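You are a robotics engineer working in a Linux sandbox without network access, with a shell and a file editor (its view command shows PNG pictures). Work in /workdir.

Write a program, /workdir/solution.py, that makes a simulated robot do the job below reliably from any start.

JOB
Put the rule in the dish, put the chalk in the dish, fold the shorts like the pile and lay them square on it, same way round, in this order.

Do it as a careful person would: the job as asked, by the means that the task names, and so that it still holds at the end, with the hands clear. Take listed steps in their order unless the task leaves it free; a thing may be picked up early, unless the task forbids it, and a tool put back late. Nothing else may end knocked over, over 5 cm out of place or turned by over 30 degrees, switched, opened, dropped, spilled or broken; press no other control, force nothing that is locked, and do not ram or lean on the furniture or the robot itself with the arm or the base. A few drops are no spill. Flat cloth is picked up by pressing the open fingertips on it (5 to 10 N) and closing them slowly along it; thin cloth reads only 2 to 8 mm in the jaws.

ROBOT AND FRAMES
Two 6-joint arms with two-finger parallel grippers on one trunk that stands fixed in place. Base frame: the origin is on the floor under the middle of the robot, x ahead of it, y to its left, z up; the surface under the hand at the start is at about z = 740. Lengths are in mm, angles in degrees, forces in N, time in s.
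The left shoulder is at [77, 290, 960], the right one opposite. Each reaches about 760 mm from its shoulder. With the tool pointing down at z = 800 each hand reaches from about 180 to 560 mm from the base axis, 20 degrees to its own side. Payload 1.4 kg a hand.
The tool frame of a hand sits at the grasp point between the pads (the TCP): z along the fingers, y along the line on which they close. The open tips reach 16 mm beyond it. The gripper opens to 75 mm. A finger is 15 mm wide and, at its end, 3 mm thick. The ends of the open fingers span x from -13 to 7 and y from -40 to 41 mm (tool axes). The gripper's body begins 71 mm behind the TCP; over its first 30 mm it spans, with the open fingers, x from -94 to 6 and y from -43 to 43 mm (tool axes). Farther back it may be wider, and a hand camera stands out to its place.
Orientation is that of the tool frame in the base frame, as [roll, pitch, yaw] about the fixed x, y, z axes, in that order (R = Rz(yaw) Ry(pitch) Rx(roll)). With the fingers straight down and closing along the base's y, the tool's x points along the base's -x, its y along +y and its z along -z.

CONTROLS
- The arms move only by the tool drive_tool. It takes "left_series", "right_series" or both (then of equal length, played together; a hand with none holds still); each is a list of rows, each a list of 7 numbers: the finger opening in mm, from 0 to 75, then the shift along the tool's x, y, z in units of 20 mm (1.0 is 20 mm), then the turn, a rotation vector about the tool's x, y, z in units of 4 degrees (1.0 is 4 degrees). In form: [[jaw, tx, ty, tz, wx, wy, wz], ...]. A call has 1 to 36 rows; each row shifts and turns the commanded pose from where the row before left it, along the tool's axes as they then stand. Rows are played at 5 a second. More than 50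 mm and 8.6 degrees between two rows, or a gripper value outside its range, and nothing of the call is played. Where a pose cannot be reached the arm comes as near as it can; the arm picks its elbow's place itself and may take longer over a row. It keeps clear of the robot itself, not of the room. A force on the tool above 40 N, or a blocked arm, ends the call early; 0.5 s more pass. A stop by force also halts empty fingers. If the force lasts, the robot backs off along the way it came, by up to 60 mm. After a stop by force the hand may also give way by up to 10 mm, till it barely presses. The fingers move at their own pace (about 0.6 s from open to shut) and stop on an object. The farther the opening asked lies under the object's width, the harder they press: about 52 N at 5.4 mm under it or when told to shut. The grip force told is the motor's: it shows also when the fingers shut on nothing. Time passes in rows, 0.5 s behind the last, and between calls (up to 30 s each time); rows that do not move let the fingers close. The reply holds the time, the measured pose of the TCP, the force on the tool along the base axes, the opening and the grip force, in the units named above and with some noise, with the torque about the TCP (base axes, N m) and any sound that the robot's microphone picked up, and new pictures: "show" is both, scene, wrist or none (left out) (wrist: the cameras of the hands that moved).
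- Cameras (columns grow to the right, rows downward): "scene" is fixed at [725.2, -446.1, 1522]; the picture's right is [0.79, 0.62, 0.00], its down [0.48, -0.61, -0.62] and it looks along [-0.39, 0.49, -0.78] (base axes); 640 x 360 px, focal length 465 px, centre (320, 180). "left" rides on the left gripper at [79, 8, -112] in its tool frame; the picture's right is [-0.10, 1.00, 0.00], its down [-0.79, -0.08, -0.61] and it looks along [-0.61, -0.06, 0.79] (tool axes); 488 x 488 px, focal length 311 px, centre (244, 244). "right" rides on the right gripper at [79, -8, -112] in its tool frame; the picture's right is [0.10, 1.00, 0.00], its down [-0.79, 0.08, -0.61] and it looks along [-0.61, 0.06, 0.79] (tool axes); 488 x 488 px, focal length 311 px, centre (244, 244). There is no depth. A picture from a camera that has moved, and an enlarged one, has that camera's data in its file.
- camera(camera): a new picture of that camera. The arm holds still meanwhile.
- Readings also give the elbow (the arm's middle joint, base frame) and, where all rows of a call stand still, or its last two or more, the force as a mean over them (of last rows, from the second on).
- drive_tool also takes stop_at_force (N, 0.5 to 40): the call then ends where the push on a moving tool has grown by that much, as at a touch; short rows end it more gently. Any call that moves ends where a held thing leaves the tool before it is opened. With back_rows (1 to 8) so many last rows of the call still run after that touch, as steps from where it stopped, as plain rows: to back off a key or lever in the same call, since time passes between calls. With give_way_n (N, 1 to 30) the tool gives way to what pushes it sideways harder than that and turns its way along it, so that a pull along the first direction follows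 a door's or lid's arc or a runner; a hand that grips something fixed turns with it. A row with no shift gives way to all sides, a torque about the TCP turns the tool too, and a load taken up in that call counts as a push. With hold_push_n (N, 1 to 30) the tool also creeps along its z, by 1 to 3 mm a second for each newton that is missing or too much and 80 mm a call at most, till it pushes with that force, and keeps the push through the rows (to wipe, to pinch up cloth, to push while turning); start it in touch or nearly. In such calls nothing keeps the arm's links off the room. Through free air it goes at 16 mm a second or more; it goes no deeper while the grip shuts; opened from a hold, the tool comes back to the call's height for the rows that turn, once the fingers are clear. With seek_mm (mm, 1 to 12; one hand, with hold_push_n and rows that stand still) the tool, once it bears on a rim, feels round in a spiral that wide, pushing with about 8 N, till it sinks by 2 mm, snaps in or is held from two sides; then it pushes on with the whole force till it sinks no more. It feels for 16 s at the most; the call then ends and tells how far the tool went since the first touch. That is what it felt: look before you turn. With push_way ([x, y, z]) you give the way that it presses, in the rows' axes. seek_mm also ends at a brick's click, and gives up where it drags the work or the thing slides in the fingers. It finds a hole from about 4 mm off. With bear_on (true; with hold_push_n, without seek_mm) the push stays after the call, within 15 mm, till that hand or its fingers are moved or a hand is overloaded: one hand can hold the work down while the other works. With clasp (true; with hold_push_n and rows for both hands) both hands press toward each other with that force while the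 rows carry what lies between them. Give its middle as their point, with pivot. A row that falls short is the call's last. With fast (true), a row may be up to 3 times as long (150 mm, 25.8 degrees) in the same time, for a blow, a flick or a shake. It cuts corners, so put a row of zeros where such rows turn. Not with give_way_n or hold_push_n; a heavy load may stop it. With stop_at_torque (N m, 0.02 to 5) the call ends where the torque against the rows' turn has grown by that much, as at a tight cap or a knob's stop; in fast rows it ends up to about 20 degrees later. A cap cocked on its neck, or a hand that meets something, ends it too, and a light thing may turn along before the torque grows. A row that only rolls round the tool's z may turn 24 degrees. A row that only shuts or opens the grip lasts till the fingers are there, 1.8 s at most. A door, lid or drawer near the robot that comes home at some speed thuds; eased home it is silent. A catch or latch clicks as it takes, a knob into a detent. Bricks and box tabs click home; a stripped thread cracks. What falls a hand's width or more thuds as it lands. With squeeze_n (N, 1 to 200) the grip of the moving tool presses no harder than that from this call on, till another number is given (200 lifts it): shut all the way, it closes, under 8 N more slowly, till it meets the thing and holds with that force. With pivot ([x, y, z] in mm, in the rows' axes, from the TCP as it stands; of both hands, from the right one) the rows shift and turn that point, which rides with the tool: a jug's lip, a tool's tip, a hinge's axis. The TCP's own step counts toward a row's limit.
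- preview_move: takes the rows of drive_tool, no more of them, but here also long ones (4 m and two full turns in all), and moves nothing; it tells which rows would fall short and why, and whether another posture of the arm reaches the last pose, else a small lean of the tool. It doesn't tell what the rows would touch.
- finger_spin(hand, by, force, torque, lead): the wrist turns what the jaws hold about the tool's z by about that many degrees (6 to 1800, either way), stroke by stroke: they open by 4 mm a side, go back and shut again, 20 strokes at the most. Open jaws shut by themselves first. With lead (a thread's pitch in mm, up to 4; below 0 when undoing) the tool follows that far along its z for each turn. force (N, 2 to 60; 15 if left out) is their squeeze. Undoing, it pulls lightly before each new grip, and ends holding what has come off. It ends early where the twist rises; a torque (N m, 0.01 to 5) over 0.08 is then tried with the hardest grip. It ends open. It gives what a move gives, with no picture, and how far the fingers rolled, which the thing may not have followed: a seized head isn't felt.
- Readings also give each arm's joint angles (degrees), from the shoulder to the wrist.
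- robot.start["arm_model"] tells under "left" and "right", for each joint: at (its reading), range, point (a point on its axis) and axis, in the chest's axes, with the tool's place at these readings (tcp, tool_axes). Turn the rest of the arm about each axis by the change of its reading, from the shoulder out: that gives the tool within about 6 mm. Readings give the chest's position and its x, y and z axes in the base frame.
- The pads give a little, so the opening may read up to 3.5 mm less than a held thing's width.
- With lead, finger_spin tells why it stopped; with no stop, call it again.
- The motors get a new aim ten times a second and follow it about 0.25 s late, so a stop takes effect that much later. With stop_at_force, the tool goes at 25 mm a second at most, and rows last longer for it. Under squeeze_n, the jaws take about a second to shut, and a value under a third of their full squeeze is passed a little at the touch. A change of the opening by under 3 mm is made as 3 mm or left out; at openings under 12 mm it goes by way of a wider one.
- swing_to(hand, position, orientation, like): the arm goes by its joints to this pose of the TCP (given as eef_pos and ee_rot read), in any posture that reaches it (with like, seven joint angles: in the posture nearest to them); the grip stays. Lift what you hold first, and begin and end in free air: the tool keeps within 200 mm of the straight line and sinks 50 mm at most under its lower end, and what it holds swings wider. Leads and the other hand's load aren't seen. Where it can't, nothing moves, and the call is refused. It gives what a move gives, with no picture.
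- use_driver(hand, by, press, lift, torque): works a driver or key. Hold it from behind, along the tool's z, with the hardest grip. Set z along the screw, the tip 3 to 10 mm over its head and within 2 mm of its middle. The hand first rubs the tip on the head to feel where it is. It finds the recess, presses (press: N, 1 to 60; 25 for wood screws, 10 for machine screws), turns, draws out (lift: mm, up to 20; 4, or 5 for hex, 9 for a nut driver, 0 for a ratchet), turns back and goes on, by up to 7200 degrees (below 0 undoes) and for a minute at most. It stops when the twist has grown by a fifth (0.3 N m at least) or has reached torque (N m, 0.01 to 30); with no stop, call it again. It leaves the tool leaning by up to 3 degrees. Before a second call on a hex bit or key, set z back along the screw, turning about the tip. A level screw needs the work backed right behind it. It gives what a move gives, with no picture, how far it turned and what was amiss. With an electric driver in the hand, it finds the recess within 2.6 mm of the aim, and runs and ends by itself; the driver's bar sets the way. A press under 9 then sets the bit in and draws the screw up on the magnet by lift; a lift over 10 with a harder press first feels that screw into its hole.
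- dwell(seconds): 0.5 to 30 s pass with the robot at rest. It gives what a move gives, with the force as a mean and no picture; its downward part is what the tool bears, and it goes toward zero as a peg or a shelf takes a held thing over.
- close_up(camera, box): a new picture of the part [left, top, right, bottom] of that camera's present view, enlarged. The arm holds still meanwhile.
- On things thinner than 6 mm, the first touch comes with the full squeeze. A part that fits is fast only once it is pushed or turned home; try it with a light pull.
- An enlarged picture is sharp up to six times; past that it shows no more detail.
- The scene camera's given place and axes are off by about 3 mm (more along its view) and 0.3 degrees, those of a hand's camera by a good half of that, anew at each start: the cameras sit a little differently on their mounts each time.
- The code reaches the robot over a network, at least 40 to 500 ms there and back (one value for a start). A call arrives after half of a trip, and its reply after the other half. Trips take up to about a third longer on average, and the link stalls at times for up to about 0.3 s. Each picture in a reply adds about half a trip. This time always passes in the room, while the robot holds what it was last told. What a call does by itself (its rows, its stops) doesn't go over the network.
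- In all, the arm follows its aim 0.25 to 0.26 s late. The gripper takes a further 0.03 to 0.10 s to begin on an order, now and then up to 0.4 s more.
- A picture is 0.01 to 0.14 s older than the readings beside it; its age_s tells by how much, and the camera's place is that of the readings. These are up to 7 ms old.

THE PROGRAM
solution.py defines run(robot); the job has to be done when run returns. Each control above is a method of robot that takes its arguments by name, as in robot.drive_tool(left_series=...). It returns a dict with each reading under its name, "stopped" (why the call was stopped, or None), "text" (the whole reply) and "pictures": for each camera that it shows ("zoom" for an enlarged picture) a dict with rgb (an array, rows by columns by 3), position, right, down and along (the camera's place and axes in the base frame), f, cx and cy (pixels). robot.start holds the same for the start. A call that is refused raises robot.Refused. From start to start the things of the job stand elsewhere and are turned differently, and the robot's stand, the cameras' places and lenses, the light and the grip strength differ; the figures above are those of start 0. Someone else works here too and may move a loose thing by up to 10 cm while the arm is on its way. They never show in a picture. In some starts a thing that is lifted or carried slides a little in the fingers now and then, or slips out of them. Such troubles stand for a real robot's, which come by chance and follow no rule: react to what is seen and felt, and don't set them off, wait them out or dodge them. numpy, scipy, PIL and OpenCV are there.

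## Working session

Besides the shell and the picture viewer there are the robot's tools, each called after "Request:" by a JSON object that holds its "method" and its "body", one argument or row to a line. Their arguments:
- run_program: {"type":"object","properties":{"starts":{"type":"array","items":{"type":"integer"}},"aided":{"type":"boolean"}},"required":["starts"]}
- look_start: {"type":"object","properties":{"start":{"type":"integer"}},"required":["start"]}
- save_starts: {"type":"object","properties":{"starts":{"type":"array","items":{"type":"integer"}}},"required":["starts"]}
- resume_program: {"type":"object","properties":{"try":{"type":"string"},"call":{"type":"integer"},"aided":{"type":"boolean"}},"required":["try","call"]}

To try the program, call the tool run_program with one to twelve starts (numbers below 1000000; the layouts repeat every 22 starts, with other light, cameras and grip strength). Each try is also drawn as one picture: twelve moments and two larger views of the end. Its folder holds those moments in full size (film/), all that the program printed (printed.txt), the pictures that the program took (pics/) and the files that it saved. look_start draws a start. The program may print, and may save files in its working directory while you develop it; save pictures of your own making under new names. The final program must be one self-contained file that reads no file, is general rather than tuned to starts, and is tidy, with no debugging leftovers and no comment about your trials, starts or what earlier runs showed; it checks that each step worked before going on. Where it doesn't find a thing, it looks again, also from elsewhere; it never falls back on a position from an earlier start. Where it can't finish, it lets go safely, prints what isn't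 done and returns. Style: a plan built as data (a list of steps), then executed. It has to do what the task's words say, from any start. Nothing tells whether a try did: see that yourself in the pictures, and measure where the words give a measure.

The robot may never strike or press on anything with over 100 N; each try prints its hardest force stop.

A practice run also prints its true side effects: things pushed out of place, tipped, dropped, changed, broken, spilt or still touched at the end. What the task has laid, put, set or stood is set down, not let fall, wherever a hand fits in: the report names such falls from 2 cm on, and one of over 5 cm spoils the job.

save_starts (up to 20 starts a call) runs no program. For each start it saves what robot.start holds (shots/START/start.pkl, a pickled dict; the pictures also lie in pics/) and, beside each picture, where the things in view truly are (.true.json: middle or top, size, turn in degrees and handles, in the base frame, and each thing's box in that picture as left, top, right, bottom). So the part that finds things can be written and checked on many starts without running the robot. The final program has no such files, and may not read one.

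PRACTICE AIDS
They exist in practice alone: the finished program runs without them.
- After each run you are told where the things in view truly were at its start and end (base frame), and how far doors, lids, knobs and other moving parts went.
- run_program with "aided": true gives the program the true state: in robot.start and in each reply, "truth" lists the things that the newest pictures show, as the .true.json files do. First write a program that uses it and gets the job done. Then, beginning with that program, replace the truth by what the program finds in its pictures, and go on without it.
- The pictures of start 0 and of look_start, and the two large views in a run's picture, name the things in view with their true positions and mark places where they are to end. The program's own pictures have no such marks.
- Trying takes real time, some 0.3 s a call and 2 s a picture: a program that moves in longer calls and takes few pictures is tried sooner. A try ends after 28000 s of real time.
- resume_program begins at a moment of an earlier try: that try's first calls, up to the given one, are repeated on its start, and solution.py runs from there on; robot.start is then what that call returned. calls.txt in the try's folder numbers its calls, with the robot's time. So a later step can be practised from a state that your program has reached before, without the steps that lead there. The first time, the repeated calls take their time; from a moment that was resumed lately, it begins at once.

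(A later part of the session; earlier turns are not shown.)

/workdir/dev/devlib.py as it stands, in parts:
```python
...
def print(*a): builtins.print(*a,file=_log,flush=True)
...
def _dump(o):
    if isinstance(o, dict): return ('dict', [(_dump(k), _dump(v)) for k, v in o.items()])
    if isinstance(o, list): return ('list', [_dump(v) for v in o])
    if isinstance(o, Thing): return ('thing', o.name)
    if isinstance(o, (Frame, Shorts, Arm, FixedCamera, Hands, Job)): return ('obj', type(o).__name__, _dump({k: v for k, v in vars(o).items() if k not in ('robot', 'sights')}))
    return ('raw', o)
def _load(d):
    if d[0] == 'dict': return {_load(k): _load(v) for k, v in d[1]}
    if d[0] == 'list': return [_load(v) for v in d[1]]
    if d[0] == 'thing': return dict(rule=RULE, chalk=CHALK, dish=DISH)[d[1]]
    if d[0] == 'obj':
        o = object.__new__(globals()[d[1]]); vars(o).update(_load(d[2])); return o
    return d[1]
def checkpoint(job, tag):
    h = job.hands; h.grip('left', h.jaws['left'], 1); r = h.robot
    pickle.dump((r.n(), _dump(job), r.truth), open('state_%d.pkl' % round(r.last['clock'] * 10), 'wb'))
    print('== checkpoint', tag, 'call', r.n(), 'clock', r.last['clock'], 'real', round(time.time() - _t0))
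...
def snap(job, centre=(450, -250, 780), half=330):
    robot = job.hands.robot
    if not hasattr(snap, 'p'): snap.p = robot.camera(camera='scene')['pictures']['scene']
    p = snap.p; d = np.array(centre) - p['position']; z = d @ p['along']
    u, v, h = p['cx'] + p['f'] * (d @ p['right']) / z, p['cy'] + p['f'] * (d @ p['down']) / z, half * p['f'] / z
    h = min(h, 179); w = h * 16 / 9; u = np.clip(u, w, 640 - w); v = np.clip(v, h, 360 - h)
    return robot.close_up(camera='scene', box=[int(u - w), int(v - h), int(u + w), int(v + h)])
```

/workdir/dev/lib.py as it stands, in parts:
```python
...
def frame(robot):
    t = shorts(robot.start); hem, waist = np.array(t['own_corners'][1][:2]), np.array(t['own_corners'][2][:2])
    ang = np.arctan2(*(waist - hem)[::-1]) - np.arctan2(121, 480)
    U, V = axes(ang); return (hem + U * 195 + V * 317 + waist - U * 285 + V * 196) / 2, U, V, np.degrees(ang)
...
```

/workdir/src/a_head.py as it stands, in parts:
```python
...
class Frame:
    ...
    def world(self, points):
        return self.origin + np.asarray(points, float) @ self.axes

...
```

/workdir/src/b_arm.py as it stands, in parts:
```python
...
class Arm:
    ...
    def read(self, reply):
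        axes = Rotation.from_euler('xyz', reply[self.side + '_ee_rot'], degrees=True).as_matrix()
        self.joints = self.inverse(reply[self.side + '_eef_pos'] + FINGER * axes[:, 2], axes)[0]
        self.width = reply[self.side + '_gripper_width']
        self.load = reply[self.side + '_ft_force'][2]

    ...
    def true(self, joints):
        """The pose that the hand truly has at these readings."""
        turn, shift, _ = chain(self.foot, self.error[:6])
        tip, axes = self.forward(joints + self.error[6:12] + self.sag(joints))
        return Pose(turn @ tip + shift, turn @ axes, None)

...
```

```bash
cd /workdir && cat src/g_pile.py dev/devlib.py dev/mk.sh dev/e16.py; cat dev/tl.py dev/pv.py
```

```text
# ---------------------------------------------------------------- the pile
# Folded shorts have their frame where spine and waistband meet; u and v point away from them.

Pile = namedtuple('Pile', 'frame length top outline')


def straight_edges(shorts):
    """The spine and the waistband's edge of folded shorts."""
    return [straight([-230, 0], [-12, 0]), straight([0, -12], [0, 12 - shorts.side(shorts.waist - 15)])]


def measure_pile(job):
    """Finds the pile: where its top pair lies, which way round, and how long it is folded."""
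    hands, height, sights = job.hands, TABLE + 24, []

    def outline():
        return next((patch for patch in patches(sights, height)
                     if job.frame.local(patch.mean(0))[1] < -job.shorts.width - 50), None)

    for target in ((430, -750), (430, -600), (620, -700), (280, -820)):
        sights += hands.look_at('right', raised(target, height), [-130, 30, 380])
        if outline() is not None:
            break
    else:
        raise Failed('the pile is not to be seen')
    for offset in ([-150, 0, 380], [-20, 80, 380]):
        sights += hands.look_at('right', raised(outline().mean(0), height), offset)
    middle, _, angle = cv2.minAreaRect(outline().astype(np.float32))
    # The folded pair leaves one corner of its rectangle empty: beside the waistband, away from the spine.
    frame = min((Frame(middle, wrap(angle + turn)) for turn in range(0, 360, 90)),
                key=lambda frame: (frame.local(outline()) @ [1, -1]).max())
    if abs(wrap(frame.angle - job.frame.angle)) > 45:
        raise Failed('the pile is turned too far for the shorts to be laid on it the same way round')
    frame = frame.moved(*frame.local(outline()).max(0))
    for edge, offset in (([-130, -30], [-30, -100]), ([-30, -90], [-140, 0]), ([-40, -40], [-100, -90])):
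        sights += hands.look_at('right', raised(frame.world(edge), height), raised(offset @ frame.axes, 330))
    frame, _, height = track(sights, frame, straight_edges(job.shorts), height, rise=6., least_slope=.05)
    local = frame.local(outline())
    job.pile = Pile(frame, -np.median(local[outward(local)[:, 0] < -.9, 0]), height + 8, outline())


def watch_folded(job, first_gate):
    """Brings the frame of the folded shorts up to date, with the left hand's eye."""
    frame = job.frame
    sights = job.hands.look_at('left', raised(frame.world([-70, -30]), TABLE), [-30, 60, 330])
    job.frame = track(sights + job.hands.look('scene'), frame, straight_edges(job.shorts), TABLE + 8, doubt=4.,
                      rise=3., first_gate=first_gate)[0]


def plan_tow(start, angle, grip, weight, goal, base):
    """The way of a grip that tows folded shorts like a trailer into the goal frame: its points and their turn.

    grip and weight are the places of the grip and of the middle of the shorts' weight, in their frame.
    """
    corners = np.array([[0, 0], [-280, 0], [-280, -290], [0, -200]])

    def tow(choice):
        length, sways = choice[0] / 30, np.interp(np.linspace(0, 4, 30), range(5), choice[1:])
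        angles = angle + np.degrees(np.cumsum(length * np.sin(np.radians(sways))) / (1.25 * norm(grip - weight)))
        pulls = np.radians(angles + heading(grip - weight) + sways)
        return start + length * np.cumsum(np.c_[np.cos(pulls), np.sin(pulls)], axis=0), angles

    def faults(choice):
        points, angles = tow(choice)
        misses = Frame(points[-1], angles[-1]).world(corners - grip) - goal.world(corners)
        return np.r_[misses.ravel(), choice[1:] / 14, np.diff(choice[1:]) / 20,
                     np.maximum(norm(points - base) - TOW_REACH, 0) / 2]

    first = np.r_[norm(goal.world(grip) - start) + 1, np.zeros(5)]
    return tow(least_squares(faults, first, bounds=([0] + [-55] * 5, [2000] + [55] * 5), x_scale=10.).x)


def lay_on_pile(job):
    """Tows the folded shorts by the outer end of their crease up onto the pile."""
    hands, arm, shorts, pile = job.hands, job.hands.arms['right'], job.shorts, job.pile
    along = np.linspace(shorts.hem, shorts.waist, 50)
    widths = shorts.side(along)
    weight = np.average(np.c_[np.abs(along - shorts.waist + pile.length) - pile.length, -widths / 2], 0, widths)
    watch_folded(job, 40)
    grip = job.frame.local(hands.pose('right').tip)
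    for left_over in (380, 230, 120, 0):
        start = hands.pose('right').tip[:2]
        points, angles = plan_tow(start, job.frame.angle, grip, weight, pile.frame, arm.base)
        to_go = np.arange(len(points))[::-1] * norm(points[1] - points[0])
        count = (to_go >= left_over).sum()
        if count < 3:
            continue
        heights = np.interp(-pile.frame.local(points)[:, 1], [-150, -30, 150, 260],
                            [TABLE + 28, pile.top + 30, pile.top + 30, pile.top + 24])
        carry(hands, dict(right=[arm.reach(raised(point, height), angle - 88, 12, 55, floor=height + 10, room=5)
                                 for point, angle, height in list(zip(points, angles, heights))[count - 1::-2][::-1]]),
              22.)
        job.frame = Frame(hands.pose('right').tip[:2], angles[count - 1]).moved(*-grip)
        if left_over:
            watch_folded(job, 28)
    hands.move(dict(right=[backed(hands.aimed('right'), 0, 5, 40)]), rest=3)
    hands.withdraw('right')
    hands.park(*SIDES)


import pickle, time, builtins, os, traceback, copy
_log=open('my.txt','a')
def print(*a): builtins.print(*a,file=_log,flush=True)
np.set_printoptions(precision=1,suppress=True,linewidth=200)
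class Log:
    def __init__(self, robot, base=0):
        self.robot = robot; self.start = robot.start; self.Refused = robot.Refused; self.base = base
        self.calls = [('start', {}, robot.start)]; self.last = robot.start; self.truth = {}; self.note(robot.start)
    def note(self, r):
        for t in r.get('truth', []): self.truth[t['name'] if t['name'] != 'folded shorts' else 'pile%d' % (t['centre'][2] > 756)] = t
    def __getattr__(self, name):
        f = getattr(self.robot, name)
        def call(**kw):
            t = time.time()
            r = f(**kw)
            r['real'] = time.time() - t
            self.calls.append((name, kw, r)); self.note(r)
            if 'left_eef_pos' in r: self.last = r
            if r.get('stopped') or 'out of reach' in r.get('text',''): print('  ! call', self.n(), r.get('stopped'), [l for l in r['text'].split('\n') if 'reach' in l])
            return r
        return call
    def n(self): return self.base + len(self.calls) - 1
    def save(self):
        pickle.dump(self.calls, open('log.pkl', 'wb'))
def variant(tag):
    for i in range(100):
        try:
            os.close(os.open(f'/tmp/variant_{tag}_{i}', os.O_CREAT | os.O_EXCL)); return i
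        except FileExistsError: pass
def start_no():
    return int(os.getcwd().split('start')[-1].split('_')[0])
Frame.__repr__ = lambda f: 'F(%.1f %.1f %.1f)' % (*f.origin, f.angle)
def _dump(o):
    if isinstance(o, dict): return ('dict', [(_dump(k), _dump(v)) for k, v in o.items()])
    if isinstance(o, list): return ('list', [_dump(v) for v in o])
    if isinstance(o, Thing): return ('thing', o.name)
    if isinstance(o, (Frame, Shorts, Arm, FixedCamera, Hands, Job)): return ('obj', type(o).__name__, _dump({k: v for k, v in vars(o).items() if k not in ('robot', 'sights')}))
    return ('raw', o)
def _load(d):
    if d[0] == 'dict': return {_load(k): _load(v) for k, v in d[1]}
    if d[0] == 'list': return [_load(v) for v in d[1]]
    if d[0] == 'thing': return dict(rule=RULE, chalk=CHALK, dish=DISH)[d[1]]
    if d[0] == 'obj':
        o = object.__new__(globals()[d[1]]); vars(o).update(_load(d[2])); return o
    return d[1]
def checkpoint(job, tag):
    h = job.hands; h.grip('left', h.jaws['left'], 1); r = h.robot
    pickle.dump((r.n(), _dump(job), r.truth), open('state_%d.pkl' % round(r.last['clock'] * 10), 'wb'))
    print('== checkpoint', tag, 'call', r.n(), 'clock', r.last['clock'], 'real', round(time.time() - _t0))
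_t0 = time.time()
def make_job(robot):
    if robot.start['clock'] < .05: return Job(Log(robot))
    import glob
    c = robot.start['clock']
    files = [f for f in glob.glob('/workdir/runs/*_start%d/state_*.pkl' % start_no()) if abs(int(f.split('_')[-1][:-4]) / 10 - c) < .16]
    f = sorted(files)[-1]; n, d, truth = pickle.load(open(f, 'rb')); job = _load(d)
    job.hands.robot = Log(robot, n); job.hands.robot.truth = {**truth, **job.hands.robot.truth}
    for a in job.hands.arms.values(): a.read(robot.start)
    print('resumed from', f); return job
def run(robot):
    job = make_job(robot)
    try: body(job)
    except Exception: print(traceback.format_exc()[-900:])
    finally: job.hands.robot.save()
def true_frame(job, name):
    t = job.hands.robot.truth.get(name)
    return t and Frame(t['centre'][:2], wrap(t['yaw'] + 90 * (t['size'][0] < t['size'][1]), 180))
def snap(job, centre=(450, -250, 780), half=330):
    robot = job.hands.robot
    if not hasattr(snap, 'p'): snap.p = robot.camera(camera='scene')['pictures']['scene']
    p = snap.p; d = np.array(centre) - p['position']; z = d @ p['along']
    u, v, h = p['cx'] + p['f'] * (d @ p['right']) / z, p['cy'] + p['f'] * (d @ p['down']) / z, half * p['f'] / z
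    h = min(h, 179); w = h * 16 / 9; u = np.clip(u, w, 640 - w); v = np.clip(v, h, 360 - h)
    return robot.close_up(camera='scene', box=[int(u - w), int(v - h), int(u + w), int(v + h)])
#!/bin/bash
cd /workdir; rm -f /tmp/variant_*; cat src/*.py dev/devlib.py "$@" > solution.py; python3 -m py_compile solution.py; date
def body(job):
    h = job.hands; survey(job); s = job.shorts; h.park('right'); rng = np.random.default_rng(start_no())
    V = [(-5, -25, 36, 22, 0), (-25, -25, 36, 24, 0), (-50, -5, 30, 13, 22), (0, -5, 30, 36, 0), (0, -5, 40, 46, 0), (0, -5, 24, 30, 0), (8, -5, 40, 26, 0), (-15, -35, 40, 24, 0), (-35, -25, 26, 15, 20)]
    for n, k in enumerate(rng.permutation(len(V))):
        roll, pitch, O, depth, slide = V[k]; u = rng.uniform(-150, -90); arm = h.arms['left']
        def P(z, jaw):
            f = job.frame; c = f.world([u, s.side(u) - depth + O / 2 * np.cos(np.radians(roll))])
            return arm.reach(raised(c, TABLE + z + O / 2 * abs(np.sin(np.radians(roll)))), f.angle - 6, pitch, roll, jaw, level=10.)
        h.travel(left=backed(P(10, 75), 30, 70))
        job.frame, sd, _ = track(h.look('left'), job.frame, [(s.points, s.normals)], TABLE + 4, gates=(20, 14, 10, 7, 5))
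        h.settle(left=P(16, O)); inward = raised(-job.frame.v, 0)
        if slide:
            h.touch('left', 4); a = h.aimed('left'); h.move(dict(left=[Pose(a.tip + inward * slide, a.axes, None)]), 6., **h.pressing('left', 4))
        ok = pinch(h, 'left', 7 if not slide else 4, inward * O / 2 * (not slide)); w0 = arm.width; a = h.aimed('left'); z0 = h.pose('left').tip[2]; h.look('left')
        if ok: h.move(dict(left=[backed(a, 0, 50)]), 15.); h.look('left')
        print('trial', k, V[k], 'u', round(u), 'z', round(z0), 'w', w0, arm.width, 'call', h.robot.n(), job.frame)
        if ok: h.move(dict(left=[Pose(a.tip - inward * 10 + UP * 6, a.axes, None)]), 15.)
        h.grip('left', 40); h.withdraw('left')
exec(open('/workdir/dev/off.py').read())
d=sys.argv[1]; a,b=int(sys.argv[2]),int(sys.argv[3]); sides=sys.argv[4:] or SIDES
L=pickle.load(open(d+'/log.pkl','rb'))
for i,(n,kw,r) in enumerate(L):
    if a<=i<=b:
        s=f'{i} {n} '
        if 'left_eef_pos' in r:
            s+=f"t{r['clock']} "
            for side in sides:
                if side+'_series' not in kw: continue
                R=Rotation.from_euler('xyz',r[side+'_ee_rot'],degrees=True).as_matrix()
                e=Rotation.from_matrix(R@np.diag([-1.,1,-1])).as_euler('ZXY',degrees=True)
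                s+=f"{side[0]} n{len(kw[side+'_series'])} tip{(r[side+'_eef_pos']+16*R[:,2]).round()} ypr{np.round([e[0],-e[2],e[1]])} F{np.round(r[side+'_ft_force'])} w{r[side+'_gripper_width']} "
            s+=' '.join(k for k in kw if 'series' not in k and k!='push_way')+(' STOP' if r['stopped'] else '')
        else: s+=str(kw.get('camera'))
        print(s)
# python3 dev/pv.py run cols width call[:cam] ...
import sys,pickle,numpy as np,cv2
L=pickle.load(open(sys.argv[1]+'/log.pkl','rb')); cols,w=int(sys.argv[2]),int(sys.argv[3]); T=[]
sel=[]
for a in sys.argv[4:]:
    if '-' in a:
        a,*cam=a.split(':'); x,y=map(int,a.split('-')); sel+=[(i,c) for i in range(x,min(y+1,len(L))) for c in L[i][2].get('pictures',{}) if not cam or c in cam[0].split(',')]
    else: sel+=[(int(a),c) for c in L[int(a)][2].get('pictures',{})]
for i,c in sel:
    im=L[i][2]['pictures'][c]['rgb']; im=cv2.resize(im,(w,int(w*im.shape[0]/im.shape[1])),interpolation=cv2.INTER_AREA); cv2.putText(im,f'{i} {c}',(3,14),0,.45,(255,255,0),1); T.append(im)
rows=[]
for k in range(0,len(T),cols):
    r=T[k:k+cols]; h=max(t.shape[0] for t in r); r=[np.pad(t,((0,h-t.shape[0]),(0,0),(0,0))) for t in r]; rows.append(np.hstack(r+[np.zeros((h,w,3),np.uint8)]*(cols-len(r))))
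cv2.imwrite('/workdir/view/s.png',np.vstack(rows)[...,::-1]); print(len(T))
```

```bash
cd /workdir && python3 - <<'E'
import re
p='dev/devlib.py'; s=open(p).read()
s=s.replace("    if isinstance(o, Thing): return ('thing', o.name)\n","    if isinstance(o, Thing): return ('thing', o.name)\n    if isinstance(o, Pile): return ('pile', [_dump(v) for v in o])\n")
s=s.replace("    if d[0] == 'obj':\n","    if d[0] == 'pile': return Pile(*[_load(v) for v in d[1]])\n    if d[0] == 'obj':\n")
open(p,'w').write(s)
E
cat > dev/e17.py <<'E'
def truths(job):
    T = job.hands.robot.truth
    for k in ('work shorts', 'pile1'):
        t = T.get(k)
        if t: print('   T', k, np.round(t['centre'], 0), 'size', np.round(t['size']), 'yaw', round(t['yaw'], 1), np.round(t.get('own_corners', []))[..., :2].tolist() if 'own_corners' in t else '')
def body(job):
    steps = [('survey', survey), ('near', draw_near), ('S1', fold_lengthwise), ('pile', measure_pile), ('S2', fold_across), ('S3', lay_on_pile)]
    for k in range(getattr(job, 'done', 0), min(len(steps), STOP)):
        name, f = steps[k]; f(job); job.done = k + 1
        if name[0] == 'S': snap(job, (450, -250, 780) if name != 'S3' else (*job.pile.frame.world([-130, -150]), 780), 330 if name != 'S3' else 230)
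        print(name, job.frame, job.pile and job.pile[:3]); truths(job); checkpoint(job, name)
STOP = 9
E
dev/mk.sh dev/e17.py; python3 -c "
import pickle,json,glob
f=sorted(glob.glob('shots/15/pics/*scene*true.json')+glob.glob('shots/15/*true.json'));print(f)
print(open(f[0]).read()[:3000])"
```

```text
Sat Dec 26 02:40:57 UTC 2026
['shots/15/pics/000_scene.true.json']
{"time_s": 0.0, "things": [{"name": "rule", "centre": [545.0, 255.0, 751.0], "size": [125.0, 16.0, 22.0], "yaw": 124.0, "tilt": 0, "foot_top_z": [740.0, 762.0], "box": [373, 287, 432, 305]}, {"name": "crew dish", "top": [301.0, 183.0, 744.0], "size": [114.0, 164.0], "yaw": -90.0}, {"name": "chalk", "centre": [520.0, 63.0, 751.0], "size": [75.0, 22.0, 22.0], "yaw": -24.0, "tilt": 0, "foot_top_z": [740.0, 762.0], "box": [313, 236, 342, 264]}, {"name": "work shorts", "centre": [468.0, -260.0, 743.0], "corners": [[691.0, -479.0, 747.0], [725.0, -87.0, 751.0], [259.0, 77.0, 746.0], [203.0, -555.0, 746.0]], "top_z": 758.0, "own_corners": [[259.0, 77.0, 746.0], [203.0, -555.0, 746.0], [691.0, -479.0, 747.0], [725.0, -87.0, 751.0]], "lies_open": 1.0, "neck": [709.0, -281.0, 742.0], "box": [98, 80, 374, 303]}, {"name": "dish", "centre": [301.0, 183.0, 754.0], "size": [120.0, 170.0, 28.0], "yaw": -90.0, "tilt": 0, "foot_top_z": [740.0, 768.0], "box": [374, 160, 441, 233]}]}
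```

Request:
{"method": "run_program", "body": {
  "starts": [15,46,3,33],
  "aided": true
}}

```text
start 15: the program ran to its end; ended at 99 s after 48 calls; force stops 0; side effects: none; picture: runs/031_start15/film.png
truly, at the start (base frame, mm): rule middle [545.0, 255.0, 751.0], turned 124.0 degrees; crew dish top [301.0, 183.0, 744.0], turned -90.0 degrees; chalk middle [520.0, 63.0, 751.0], turned -24.0 degrees; work shorts middle [468.0, -260.0, 743.0], its own corners (two of the hem, then the upper outer ends) [[259.0, 77.0, 746.0], [203.0, -555.0, 746.0], [691.0, -479.0, 747.0], [725.0, -87.0, 751.0]], the middle of its top edge [709.0, -281.0, 742.0], 100% lying open; dish middle [301.0, 183.0, 754.0], turned -90.0 degrees
truly, at the end (base frame, mm): rule middle [545.0, 255.0, 751.0], turned 124.0 degrees; crew dish top [301.0, 183.0, 744.0], turned -90.0 degrees; chalk middle [520.0, 63.0, 751.0], turned -24.0 degrees; work shorts middle [468.0, -260.0, 743.0], its own corners (two of the hem, then the upper outer ends) [[259.0, 77.0, 746.0], [203.0, -555.0, 746.0], [691.0, -479.0, 747.0], [725.0, -87.0, 751.0]], the middle of its top edge [709.0, -281.0, 742.0], 100% lying open; dish middle [301.0, 183.0, 754.0], turned -90.0 degrees; folded shorts middle [430.0, -796.0, 764.0], turned -89.0 degrees; folded shorts middle [410.0, -799.0, 748.0], turned -91.0 degrees

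start 46: the program ran to its end; ended at 97 s after 48 calls; force stops 0; side effects: none; picture: runs/031_start46/film.png
truly, at the start (base frame, mm): rule middle [495.0, 193.0, 751.0], turned -60.0 degrees; crew dish top [293.0, 205.0, 744.0], turned -95.0 degrees; chalk middle [626.0, 181.0, 751.0], turned 99.0 degrees; work shorts middle [468.0, -260.0, 743.0], its own corners (two of the hem, then the upper outer ends) [[259.0, 77.0, 746.0], [203.0, -555.0, 746.0], [691.0, -479.0, 747.0], [725.0, -87.0, 751.0]], the middle of its top edge [709.0, -281.0, 742.0], 100% lying open; dish middle [293.0, 205.0, 754.0], turned -95.0 degrees
truly, at the end (base frame, mm): rule middle [495.0, 193.0, 751.0], turned -60.0 degrees; crew dish top [293.0, 205.0, 744.0], turned -95.0 degrees; chalk middle [626.0, 181.0, 751.0], turned 99.0 degrees; work shorts middle [468.0, -260.0, 743.0], its own corners (two of the hem, then the upper outer ends) [[259.0, 77.0, 746.0], [203.0, -555.0, 746.0], [691.0, -479.0, 747.0], [725.0, -87.0, 751.0]], the middle of its top edge [709.0, -281.0, 742.0], 100% lying open; dish middle [293.0, 205.0, 754.0], turned -95.0 degrees; folded shorts middle [474.0, -753.0, 764.0], turned -83.0 degrees; folded shorts middle [456.0, -753.0, 748.0], turned -86.0 degrees

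start 3: the program ran to its end; ended at 96 s after 48 calls; force stops 0; side effects: none; picture: runs/031_start3/film.png
truly, at the start (base frame, mm): rule middle [464.0, 37.0, 751.0], turned 145.0 degrees; crew dish top [281.0, 158.0, 744.0], turned -112.0 degrees; chalk middle [546.0, 201.0, 751.0], turned -170.0 degrees; work shorts middle [418.0, -310.0, 743.0], its own corners (two of the hem, then the upper outer ends) [[209.0, 27.0, 746.0], [153.0, -605.0, 746.0], [641.0, -529.0, 747.0], [675.0, -137.0, 751.0]], the middle of its top edge [659.0, -331.0, 742.0], 100% lying open; dish middle [281.0, 158.0, 754.0], turned -112.0 degrees
truly, at the end (base frame, mm): rule middle [464.0, 37.0, 751.0], turned 145.0 degrees; crew dish top [281.0, 158.0, 744.0], turned -112.0 degrees; chalk middle [546.0, 201.0, 751.0], turned -170.0 degrees; work shorts middle [418.0, -310.0, 743.0], its own corners (two of the hem, then the upper outer ends) [[209.0, 27.0, 746.0], [153.0, -605.0, 746.0], [641.0, -529.0, 747.0], [675.0, -137.0, 751.0]], the middle of its top edge [659.0, -331.0, 742.0], 100% lying open; dish middle [281.0, 158.0, 754.0], turned -112.0 degrees; folded shorts middle [414.0, -811.0, 764.0], turned -84.0 degrees; folded shorts middle [395.0, -811.0, 748.0], turned -87.0 degrees

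start 33: the program ran to its end; ended at 84 s after 48 calls; force stops 0; side effects: none; picture: runs/031_start33/film.png
truly, at the start (base frame, mm): rule middle [431.0, 55.0, 751.0], turned -59.0 degrees; crew dish top [268.0, 128.0, 744.0], turned -81.0 degrees; chalk middle [546.0, 156.0, 751.0], turned 177.0 degrees; work shorts middle [418.0, -310.0, 743.0], its own corners (two of the hem, then the upper outer ends) [[209.0, 27.0, 746.0], [153.0, -605.0, 746.0], [641.0, -528.0, 747.0], [675.0, -137.0, 751.0]], the middle of its top edge [659.0, -331.0, 742.0], 100% lying open; dish middle [268.0, 128.0, 754.0], turned -81.0 degrees
truly, at the end (base frame, mm): rule middle [431.0, 55.0, 751.0], turned -59.0 degrees; crew dish top [268.0, 128.0, 744.0], turned -81.0 degrees; chalk middle [546.0, 156.0, 751.0], turned 177.0 degrees; work shorts middle [418.0, -310.0, 743.0], its own corners (two of the hem, then the upper outer ends) [[209.0, 27.0, 746.0], [153.0, -605.0, 746.0], [641.0, -528.0, 747.0], [675.0, -137.0, 751.0]], the middle of its top edge [659.0, -331.0, 742.0], 100% lying open; dish middle [268.0, 128.0, 754.0], turned -81.0 degrees; folded shorts middle [383.0, -818.0, 764.0], turned -83.0 degrees; folded shorts middle [365.0, -818.0, 748.0], turned -86.0 degrees
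```

```bash
cd /workdir && tail -n 20 runs/031_*/my.txt
```

```text
==> runs/031_start15/my.txt <==
survey F(421.1 -256.6 -5.1) None
Traceback (most recent call last):
  File "solution.py", line 1122, in run
    try: body(job)
         ~~~~^^^^^
  File "solution.py", line 1145, in body
    print(name, job.frame, job.pile and job.pile[:3]); truths(job); checkpoint(job, name)
                                                       ~~~~~~^^^^^
  File "solution.py", line 1139, in truths
    if t: print('   T', k, np.round(t['centre'], 0), 'size', np.round(t['size']), 'yaw', round(t['yaw'], 1), np.round(t.get('own_corners', []))[..., :2].tolist() if 'own_corners' in t else '')
                                                                      ~^^^^^^^^
KeyError: 'size'


==> runs/031_start3/my.txt <==
survey F(367.9 -310.7 -5.1) None
Traceback (most recent call last):
  File "solution.py", line 1122, in run
    try: body(job)
         ~~~~^^^^^
  File "solution.py", line 1145, in body
    print(name, job.frame, job.pile and job.pile[:3]); truths(job); checkpoint(job, name)
                                                       ~~~~~~^^^^^
  File "solution.py", line 1139, in truths
    if t: print('   T', k, np.round(t['centre'], 0), 'size', np.round(t['size']), 'yaw', round(t['yaw'], 1), np.round(t.get('own_corners', []))[..., :2].tolist() if 'own_corners' in t else '')
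                                                                      ~^^^^^^^^
KeyError: 'size'


==> runs/031_start33/my.txt <==
survey F(361.9 -312.4 -5.3) None
Traceback (most recent call last):
  File "solution.py", line 1122, in run
    try: body(job)
         ~~~~^^^^^
  File "solution.py", line 1145, in body
    print(name, job.frame, job.pile and job.pile[:3]); truths(job); checkpoint(job, name)
                                                       ~~~~~~^^^^^
  File "solution.py", line 1139, in truths
    if t: print('   T', k, np.round(t['centre'], 0), 'size', np.round(t['size']), 'yaw', round(t['yaw'], 1), np.round(t.get('own_corners', []))[..., :2].tolist() if 'own_corners' in t else '')
                                                                      ~^^^^^^^^
KeyError: 'size'


==> runs/031_start46/my.txt <==
survey F(417.8 -258.8 -5.2) None
Traceback (most recent call last):
  File "solution.py", line 1122, in run
    try: body(job)
         ~~~~^^^^^
  File "solution.py", line 1145, in body
    print(name, job.frame, job.pile and job.pile[:3]); truths(job); checkpoint(job, name)
                                                       ~~~~~~^^^^^
  File "solution.py", line 1139, in truths
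    if t: print('   T', k, np.round(t['centre'], 0), 'size', np.round(t['size']), 'yaw', round(t['yaw'], 1), np.round(t.get('own_corners', []))[..., :2].tolist() if 'own_corners' in t else '')
                                                                      ~^^^^^^^^
KeyError: 'size'
```

```bash
cd /workdir && python3 - <<'E'
p='dev/devlib.py'; s=open(p).read()
s+='''def truths(job):
    T = job.hands.robot.truth
    for k in ('work shorts', 'pile1'):
        t = T.get(k)
        if t: print('   T', k, {a: (np.round(b).astype(int).tolist() if a != 'yaw' else b) for a, b in t.items() if a in ('centre', 'size', 'yaw', 'own_corners', 'corners', 'neck', 'top_z')})
'''
open(p,'w').write(s)
s=open('dev/e17.py').read(); open('dev/e17.py','w').write(s[s.index('def body'):])
E
dev/mk.sh dev/e17.py
```

```text
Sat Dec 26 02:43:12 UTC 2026
```

Request:
{"method": "run_program", "body": {
  "starts": [15,46,3,33],
  "aided": true
}}

```text
start 15: the program ran to its end; ended at 210 s after 108 calls; force stops 0; side effects: none; picture: runs/032_start15/film.png
truly, at the start (base frame, mm): rule middle [545.0, 255.0, 751.0], turned 124.0 degrees; crew dish top [301.0, 183.0, 744.0], turned -90.0 degrees; chalk middle [520.0, 63.0, 751.0], turned -24.0 degrees; work shorts middle [468.0, -260.0, 743.0], its own corners (two of the hem, then the upper outer ends) [[259.0, 77.0, 746.0], [203.0, -555.0, 746.0], [691.0, -479.0, 747.0], [725.0, -87.0, 751.0]], the middle of its top edge [709.0, -281.0, 742.0], 100% lying open; dish middle [301.0, 183.0, 754.0], turned -90.0 degrees
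truly, at the end (base frame, mm): rule middle [545.0, 255.0, 751.0], turned 124.0 degrees; crew dish top [301.0, 183.0, 744.0], turned -90.0 degrees; chalk middle [520.0, 63.0, 751.0], turned -24.0 degrees; work shorts middle [459.0, -259.0, 742.0], its own corners (two of the hem, then the upper outer ends) [[229.0, 55.0, 742.0], [205.0, -555.0, 744.0], [691.0, -468.0, 745.0], [706.0, -72.0, 749.0]], the middle of its top edge [701.0, -268.0, 742.0], 100% lying open; dish middle [301.0, 183.0, 754.0], turned -90.0 degrees; folded shorts middle [430.0, -796.0, 764.0], turned -89.0 degrees; folded shorts middle [410.0, -799.0, 748.0], turned -91.0 degrees

start 46: the program ran to its end; ended at 204 s after 103 calls; force stops 0; side effects: none; picture: runs/032_start46/film.png
truly, at the start (base frame, mm): rule middle [495.0, 193.0, 751.0], turned -60.0 degrees; crew dish top [293.0, 205.0, 744.0], turned -95.0 degrees; chalk middle [626.0, 181.0, 751.0], turned 99.0 degrees; work shorts middle [468.0, -260.0, 743.0], its own corners (two of the hem, then the upper outer ends) [[259.0, 77.0, 746.0], [203.0, -555.0, 746.0], [691.0, -479.0, 747.0], [725.0, -87.0, 751.0]], the middle of its top edge [709.0, -281.0, 742.0], 100% lying open; dish middle [293.0, 205.0, 754.0], turned -95.0 degrees
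truly, at the end (base frame, mm): rule middle [495.0, 193.0, 751.0], turned -60.0 degrees; crew dish top [293.0, 205.0, 744.0], turned -95.0 degrees; chalk middle [626.0, 181.0, 751.0], turned 99.0 degrees; work shorts middle [461.0, -260.0, 742.0], its own corners (two of the hem, then the upper outer ends) [[236.0, 57.0, 742.0], [204.0, -555.0, 744.0], [691.0, -471.0, 745.0], [711.0, -76.0, 749.0]], the middle of its top edge [703.0, -272.0, 742.0], 100% lying open; dish middle [293.0, 205.0, 754.0], turned -95.0 degrees; folded shorts middle [474.0, -753.0, 764.0], turned -83.0 degrees; folded shorts middle [456.0, -753.0, 748.0], turned -86.0 degrees

start 3: the program ran to its end; ended at 369 s after 199 calls; force stops 0; side effects: none; picture: runs/032_start3/film.png
truly, at the start (base frame, mm): rule middle [464.0, 37.0, 751.0], turned 145.0 degrees; crew dish top [281.0, 158.0, 744.0], turned -112.0 degrees; chalk middle [546.0, 201.0, 751.0], turned -170.0 degrees; work shorts middle [418.0, -310.0, 743.0], its own corners (two of the hem, then the upper outer ends) [[209.0, 27.0, 746.0], [153.0, -605.0, 746.0], [641.0, -529.0, 747.0], [675.0, -137.0, 751.0]], the middle of its top edge [659.0, -331.0, 742.0], 100% lying open; dish middle [281.0, 158.0, 754.0], turned -112.0 degrees
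truly, at the end (base frame, mm): rule middle [464.0, 37.0, 751.0], turned 145.0 degrees; crew dish top [281.0, 158.0, 744.0], turned -112.0 degrees; chalk middle [546.0, 201.0, 751.0], turned -170.0 degrees; work shorts middle [411.0, -789.0, 781.0], its own corners (two of the hem, then the upper outer ends) [[484.0, -871.0, 773.0], [502.0, -968.0, 761.0], [574.0, -857.0, 771.0], [548.0, -795.0, 812.0]], the middle of its top edge [558.0, -660.0, 769.0], 34% lying open; dish middle [281.0, 158.0, 754.0], turned -112.0 degrees; folded shorts middle [414.0, -811.0, 764.0], turned -84.0 degrees; folded shorts middle [395.0, -811.0, 748.0], turned -87.0 degrees

start 33: the program ran to its end; ended at 180 s after 110 calls; force stops 0; side effects: none; picture: runs/032_start33/film.png
truly, at the start (base frame, mm): rule middle [431.0, 55.0, 751.0], turned -59.0 degrees; crew dish top [268.0, 128.0, 744.0], turned -81.0 degrees; chalk middle [546.0, 156.0, 751.0], turned 177.0 degrees; work shorts middle [418.0, -310.0, 743.0], its own corners (two of the hem, then the upper outer ends) [[209.0, 27.0, 746.0], [153.0, -605.0, 746.0], [641.0, -528.0, 747.0], [675.0, -137.0, 751.0]], the middle of its top edge [659.0, -331.0, 742.0], 100% lying open; dish middle [268.0, 128.0, 754.0], turned -81.0 degrees
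truly, at the end (base frame, mm): rule middle [431.0, 55.0, 751.0], turned -59.0 degrees; crew dish top [268.0, 128.0, 744.0], turned -81.0 degrees; chalk middle [546.0, 156.0, 751.0], turned 177.0 degrees; work shorts middle [412.0, -310.0, 742.0], its own corners (two of the hem, then the upper outer ends) [[187.0, 10.0, 742.0], [154.0, -606.0, 744.0], [641.0, -521.0, 745.0], [662.0, -127.0, 749.0]], the middle of its top edge [653.0, -322.0, 742.0], 100% lying open; dish middle [268.0, 128.0, 754.0], turned -81.0 degrees; folded shorts middle [383.0, -818.0, 764.0], turned -83.0 degrees; folded shorts middle [365.0, -818.0, 748.0], turned -86.0 degrees
```

```bash
cd /workdir; tail -n 30 runs/032_*/my.txt
```

```text
==> runs/032_start15/my.txt <==
survey F(419.9 -256.1 -5.0) None
   T work shorts {'centre': [468, -260, 743], 'corners': [[691, -479, 747], [725, -87, 751], [259, 77, 746], [203, -555, 746]], 'top_z': 758, 'own_corners': [[259, 77, 746], [203, -555, 746], [691, -479, 747], [725, -87, 751]], 'neck': [709, -281, 742]}
   T pile1 {'centre': [430, -796, 764], 'size': [317, 278, 16], 'yaw': -89.0}
== checkpoint survey call 49 clock 102.5 real 70
near F(419.3 -255.2 -5.1) None
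   T work shorts {'centre': [468, -260, 743], 'corners': [[691, -479, 747], [725, -87, 751], [259, 77, 746], [203, -555, 746]], 'top_z': 758, 'own_corners': [[259, 77, 746], [203, -555, 746], [691, -479, 747], [725, -87, 751]], 'neck': [709, -281, 742]}
   T pile1 {'centre': [430, -796, 764], 'size': [317, 278, 16], 'yaw': -89.0}
== checkpoint near call 60 clock 135.7 real 88
Traceback (most recent call last):
  File "solution.py", line 1122, in run
    try: body(job)
         ~~~~^^^^^
  File "solution.py", line 1143, in body
    name, f = steps[k]; f(job); job.done = k + 1
                        ~^^^^^
  File "solution.py", line 899, in fold_lengthwise
    span = {side: take_edge(job, side, along[side], pitch[side]) for side in SIDES}
                  ~~~~~~~~~^^^^^^^^^^^^^^^^^^^^^^^^^^^^^^^^^^^^^
  File "solution.py", line 891, in take_edge
    raise Failed(f'the {side} hand gets no hold of the shorts')
<run_path>.Failed: the left hand gets no hold of the shorts


==> runs/032_start3/my.txt <==
survey F(367.4 -310.1 -5.2) None
   T work shorts {'centre': [418, -310, 743], 'corners': [[641, -529, 747], [675, -137, 751], [209, 27, 746], [153, -605, 746]], 'top_z': 758, 'own_corners': [[209, 27, 746], [153, -605, 746], [641, -529, 747], [675, -137, 751]], 'neck': [659, -331, 742]}
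   T pile1 {'centre': [414, -811, 764], 'size': [317, 278, 16], 'yaw': -84.0}
== checkpoint survey call 49 clock 98.8 real 66
near F(367.3 -309.5 -5.0) None
   T work shorts {'centre': [418, -310, 743], 'corners': [[641, -529, 747], [675, -137, 751], [209, 27, 746], [153, -605, 746]], 'top_z': 758, 'own_corners': [[209, 27, 746], [153, -605, 746], [641, -529, 747], [675, -137, 751]], 'neck': [659, -331, 742]}
   T pile1 {'centre': [414, -811, 764], 'size': [317, 278, 16], 'yaw': -84.0}
== checkpoint near call 60 clock 123.3 real 79
S1 F(451.0 -18.2 -4.3) None
   T work shorts {'centre': [495, -145, 746], 'corners': [[246, -324, 742], [732, -233, 746], [742, -12, 753], [267, -18, 742]], 'top_z': 778, 'own_corners': [[252, -248, 757], [246, -324, 742], [732, -233, 746], [720, -166, 778]], 'neck': [741, -36, 742]}
   T pile1 {'centre': [414, -811, 764], 'size': [317, 278, 16], 'yaw': -84.0}
== checkpoint S1 call 147 clock 267.8 real 666
pile F(451.0 -18.2 -4.3) (F(533.4 -649.2 3.9), np.float64(272.10385797108336), np.float64(766.4326220852935))
   T work shorts {'centre': [495, -145, 746], 'corners': [[246, -324, 742], [732, -233, 746], [742, -12, 753], [267, -18, 742]], 'top_z': 778, 'own_corners': [[252, -248, 757], [246, -324, 742], [732, -233, 746], [720, -166, 778]], 'neck': [741, -36, 742]}
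   T pile1 {'centre': [414, -811, 764], 'size': [317, 278, 16], 'yaw': -84.0}
== checkpoint pile call 160 clock 283.8 real 688
S2 F(721.6 -38.5 -4.3) (F(533.4 -649.2 3.9), np.float64(272.10385797108336), np.float64(766.4326220852935))
   T work shorts {'centre': [563, -165, 754], 'corners': [[622, -355, 741], [724, -31, 752], [467, -15, 769], [450, -306, 769]], 'top_z': 786, 'own_corners': [[595, -286, 741], [622, -355, 741], [718, -251, 747], [704, -184, 780]], 'neck': [724, -55, 742]}
   T pile1 {'centre': [414, -811, 764], 'size': [317, 278, 16], 'yaw': -84.0}
== checkpoint S2 call 178 clock 327.9 real 935
S3 F(540.2 -647.5 3.9) (F(533.4 -649.2 3.9), np.float64(272.10385797108336), np.float64(766.4326220852935))
   T work shorts {'centre': [411, -789, 781], 'corners': [[305, -952, 775], [502, -968, 761], [557, -641, 777], [279, -665, 789]], 'top_z': 812, 'own_corners': [[484, -871, 773], [502, -968, 761], [574, -857, 771], [548, -795, 812]], 'neck': [558, -660, 769]}
   T pile1 {'centre': [414, -811, 764], 'size': [317, 278, 16], 'yaw': -84.0}
== checkpoint S3 call 199 clock 368.5 real 1158

==> runs/032_start33/my.txt <==
survey F(360.2 -314.3 -5.3) None
   T work shorts {'centre': [418, -310, 743], 'corners': [[641, -528, 747], [675, -137, 751], [209, 27, 746], [153, -605, 746]], 'top_z': 758, 'own_corners': [[209, 27, 746], [153, -605, 746], [641, -528, 747], [675, -137, 751]], 'neck': [659, -331, 742]}
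   T pile1 {'centre': [383, -818, 764], 'size': [317, 278, 16], 'yaw': -83.0}
== checkpoint survey call 49 clock 86.3 real 60
near F(359.4 -313.8 -5.3) None
   T work shorts {'centre': [418, -310, 743], 'corners': [[641, -528, 747], [675, -137, 751], [209, 27, 746], [153, -605, 746]], 'top_z': 758, 'own_corners': [[209, 27, 746], [153, -605, 746], [641, -528, 747], [675, -137, 751]], 'neck': [659, -331, 742]}
   T pile1 {'centre': [383, -818, 764], 'size': [317, 278, 16], 'yaw': -83.0}
== checkpoint near call 60 clock 108.2 real 73
Traceback (most recent call last):
  File "solution.py", line 1122, in run
    try: body(job)
         ~~~~^^^^^
  File "solution.py", line 1143, in body
    name, f = steps[k]; f(job); job.done = k + 1
                        ~^^^^^
  File "solution.py", line 899, in fold_lengthwise
    span = {side: take_edge(job, side, along[side], pitch[side]) for side in SIDES}
                  ~~~~~~~~~^^^^^^^^^^^^^^^^^^^^^^^^^^^^^^^^^^^^^
  File "solution.py", line 891, in take_edge
    raise Failed(f'the {side} hand gets no hold of the shorts')
<run_path>.Failed: the left hand gets no hold of the shorts


==> runs/032_start46/my.txt <==
survey F(417.8 -259.0 -5.0) None
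   T work shorts {'centre': [468, -260, 743], 'corners': [[691, -479, 747], [725, -87, 751], [259, 77, 746], [203, -555, 746]], 'top_z': 758, 'own_corners': [[259, 77, 746], [203, -555, 746], [691, -479, 747], [725, -87, 751]], 'neck': [709, -281, 742]}
   T pile1 {'centre': [474, -753, 764], 'size': [317, 278, 16], 'yaw': -83.0}
== checkpoint survey call 49 clock 101.0 real 67
near F(417.2 -258.3 -5.1) None
   T work shorts {'centre': [468, -260, 743], 'corners': [[691, -479, 747], [725, -87, 751], [259, 77, 746], [203, -555, 746]], 'top_z': 758, 'own_corners': [[259, 77, 746], [203, -555, 746], [691, -479, 747], [725, -87, 751]], 'neck': [709, -281, 742]}
   T pile1 {'centre': [474, -753, 764], 'size': [317, 278, 16], 'yaw': -83.0}
== checkpoint near call 60 clock 127.9 real 81
Traceback (most recent call last):
  File "solution.py", line 1122, in run
    try: body(job)
         ~~~~^^^^^
  File "solution.py", line 1143, in body
    name, f = steps[k]; f(job); job.done = k + 1
                        ~^^^^^
  File "solution.py", line 899, in fold_lengthwise
    span = {side: take_edge(job, side, along[side], pitch[side]) for side in SIDES}
                  ~~~~~~~~~^^^^^^^^^^^^^^^^^^^^^^^^^^^^^^^^^^^^^
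  File "solution.py", line 891, in take_edge
    raise Failed(f'the {side} hand gets no hold of the shorts')
<run_path>.Failed: the left hand gets no hold of the shorts
```

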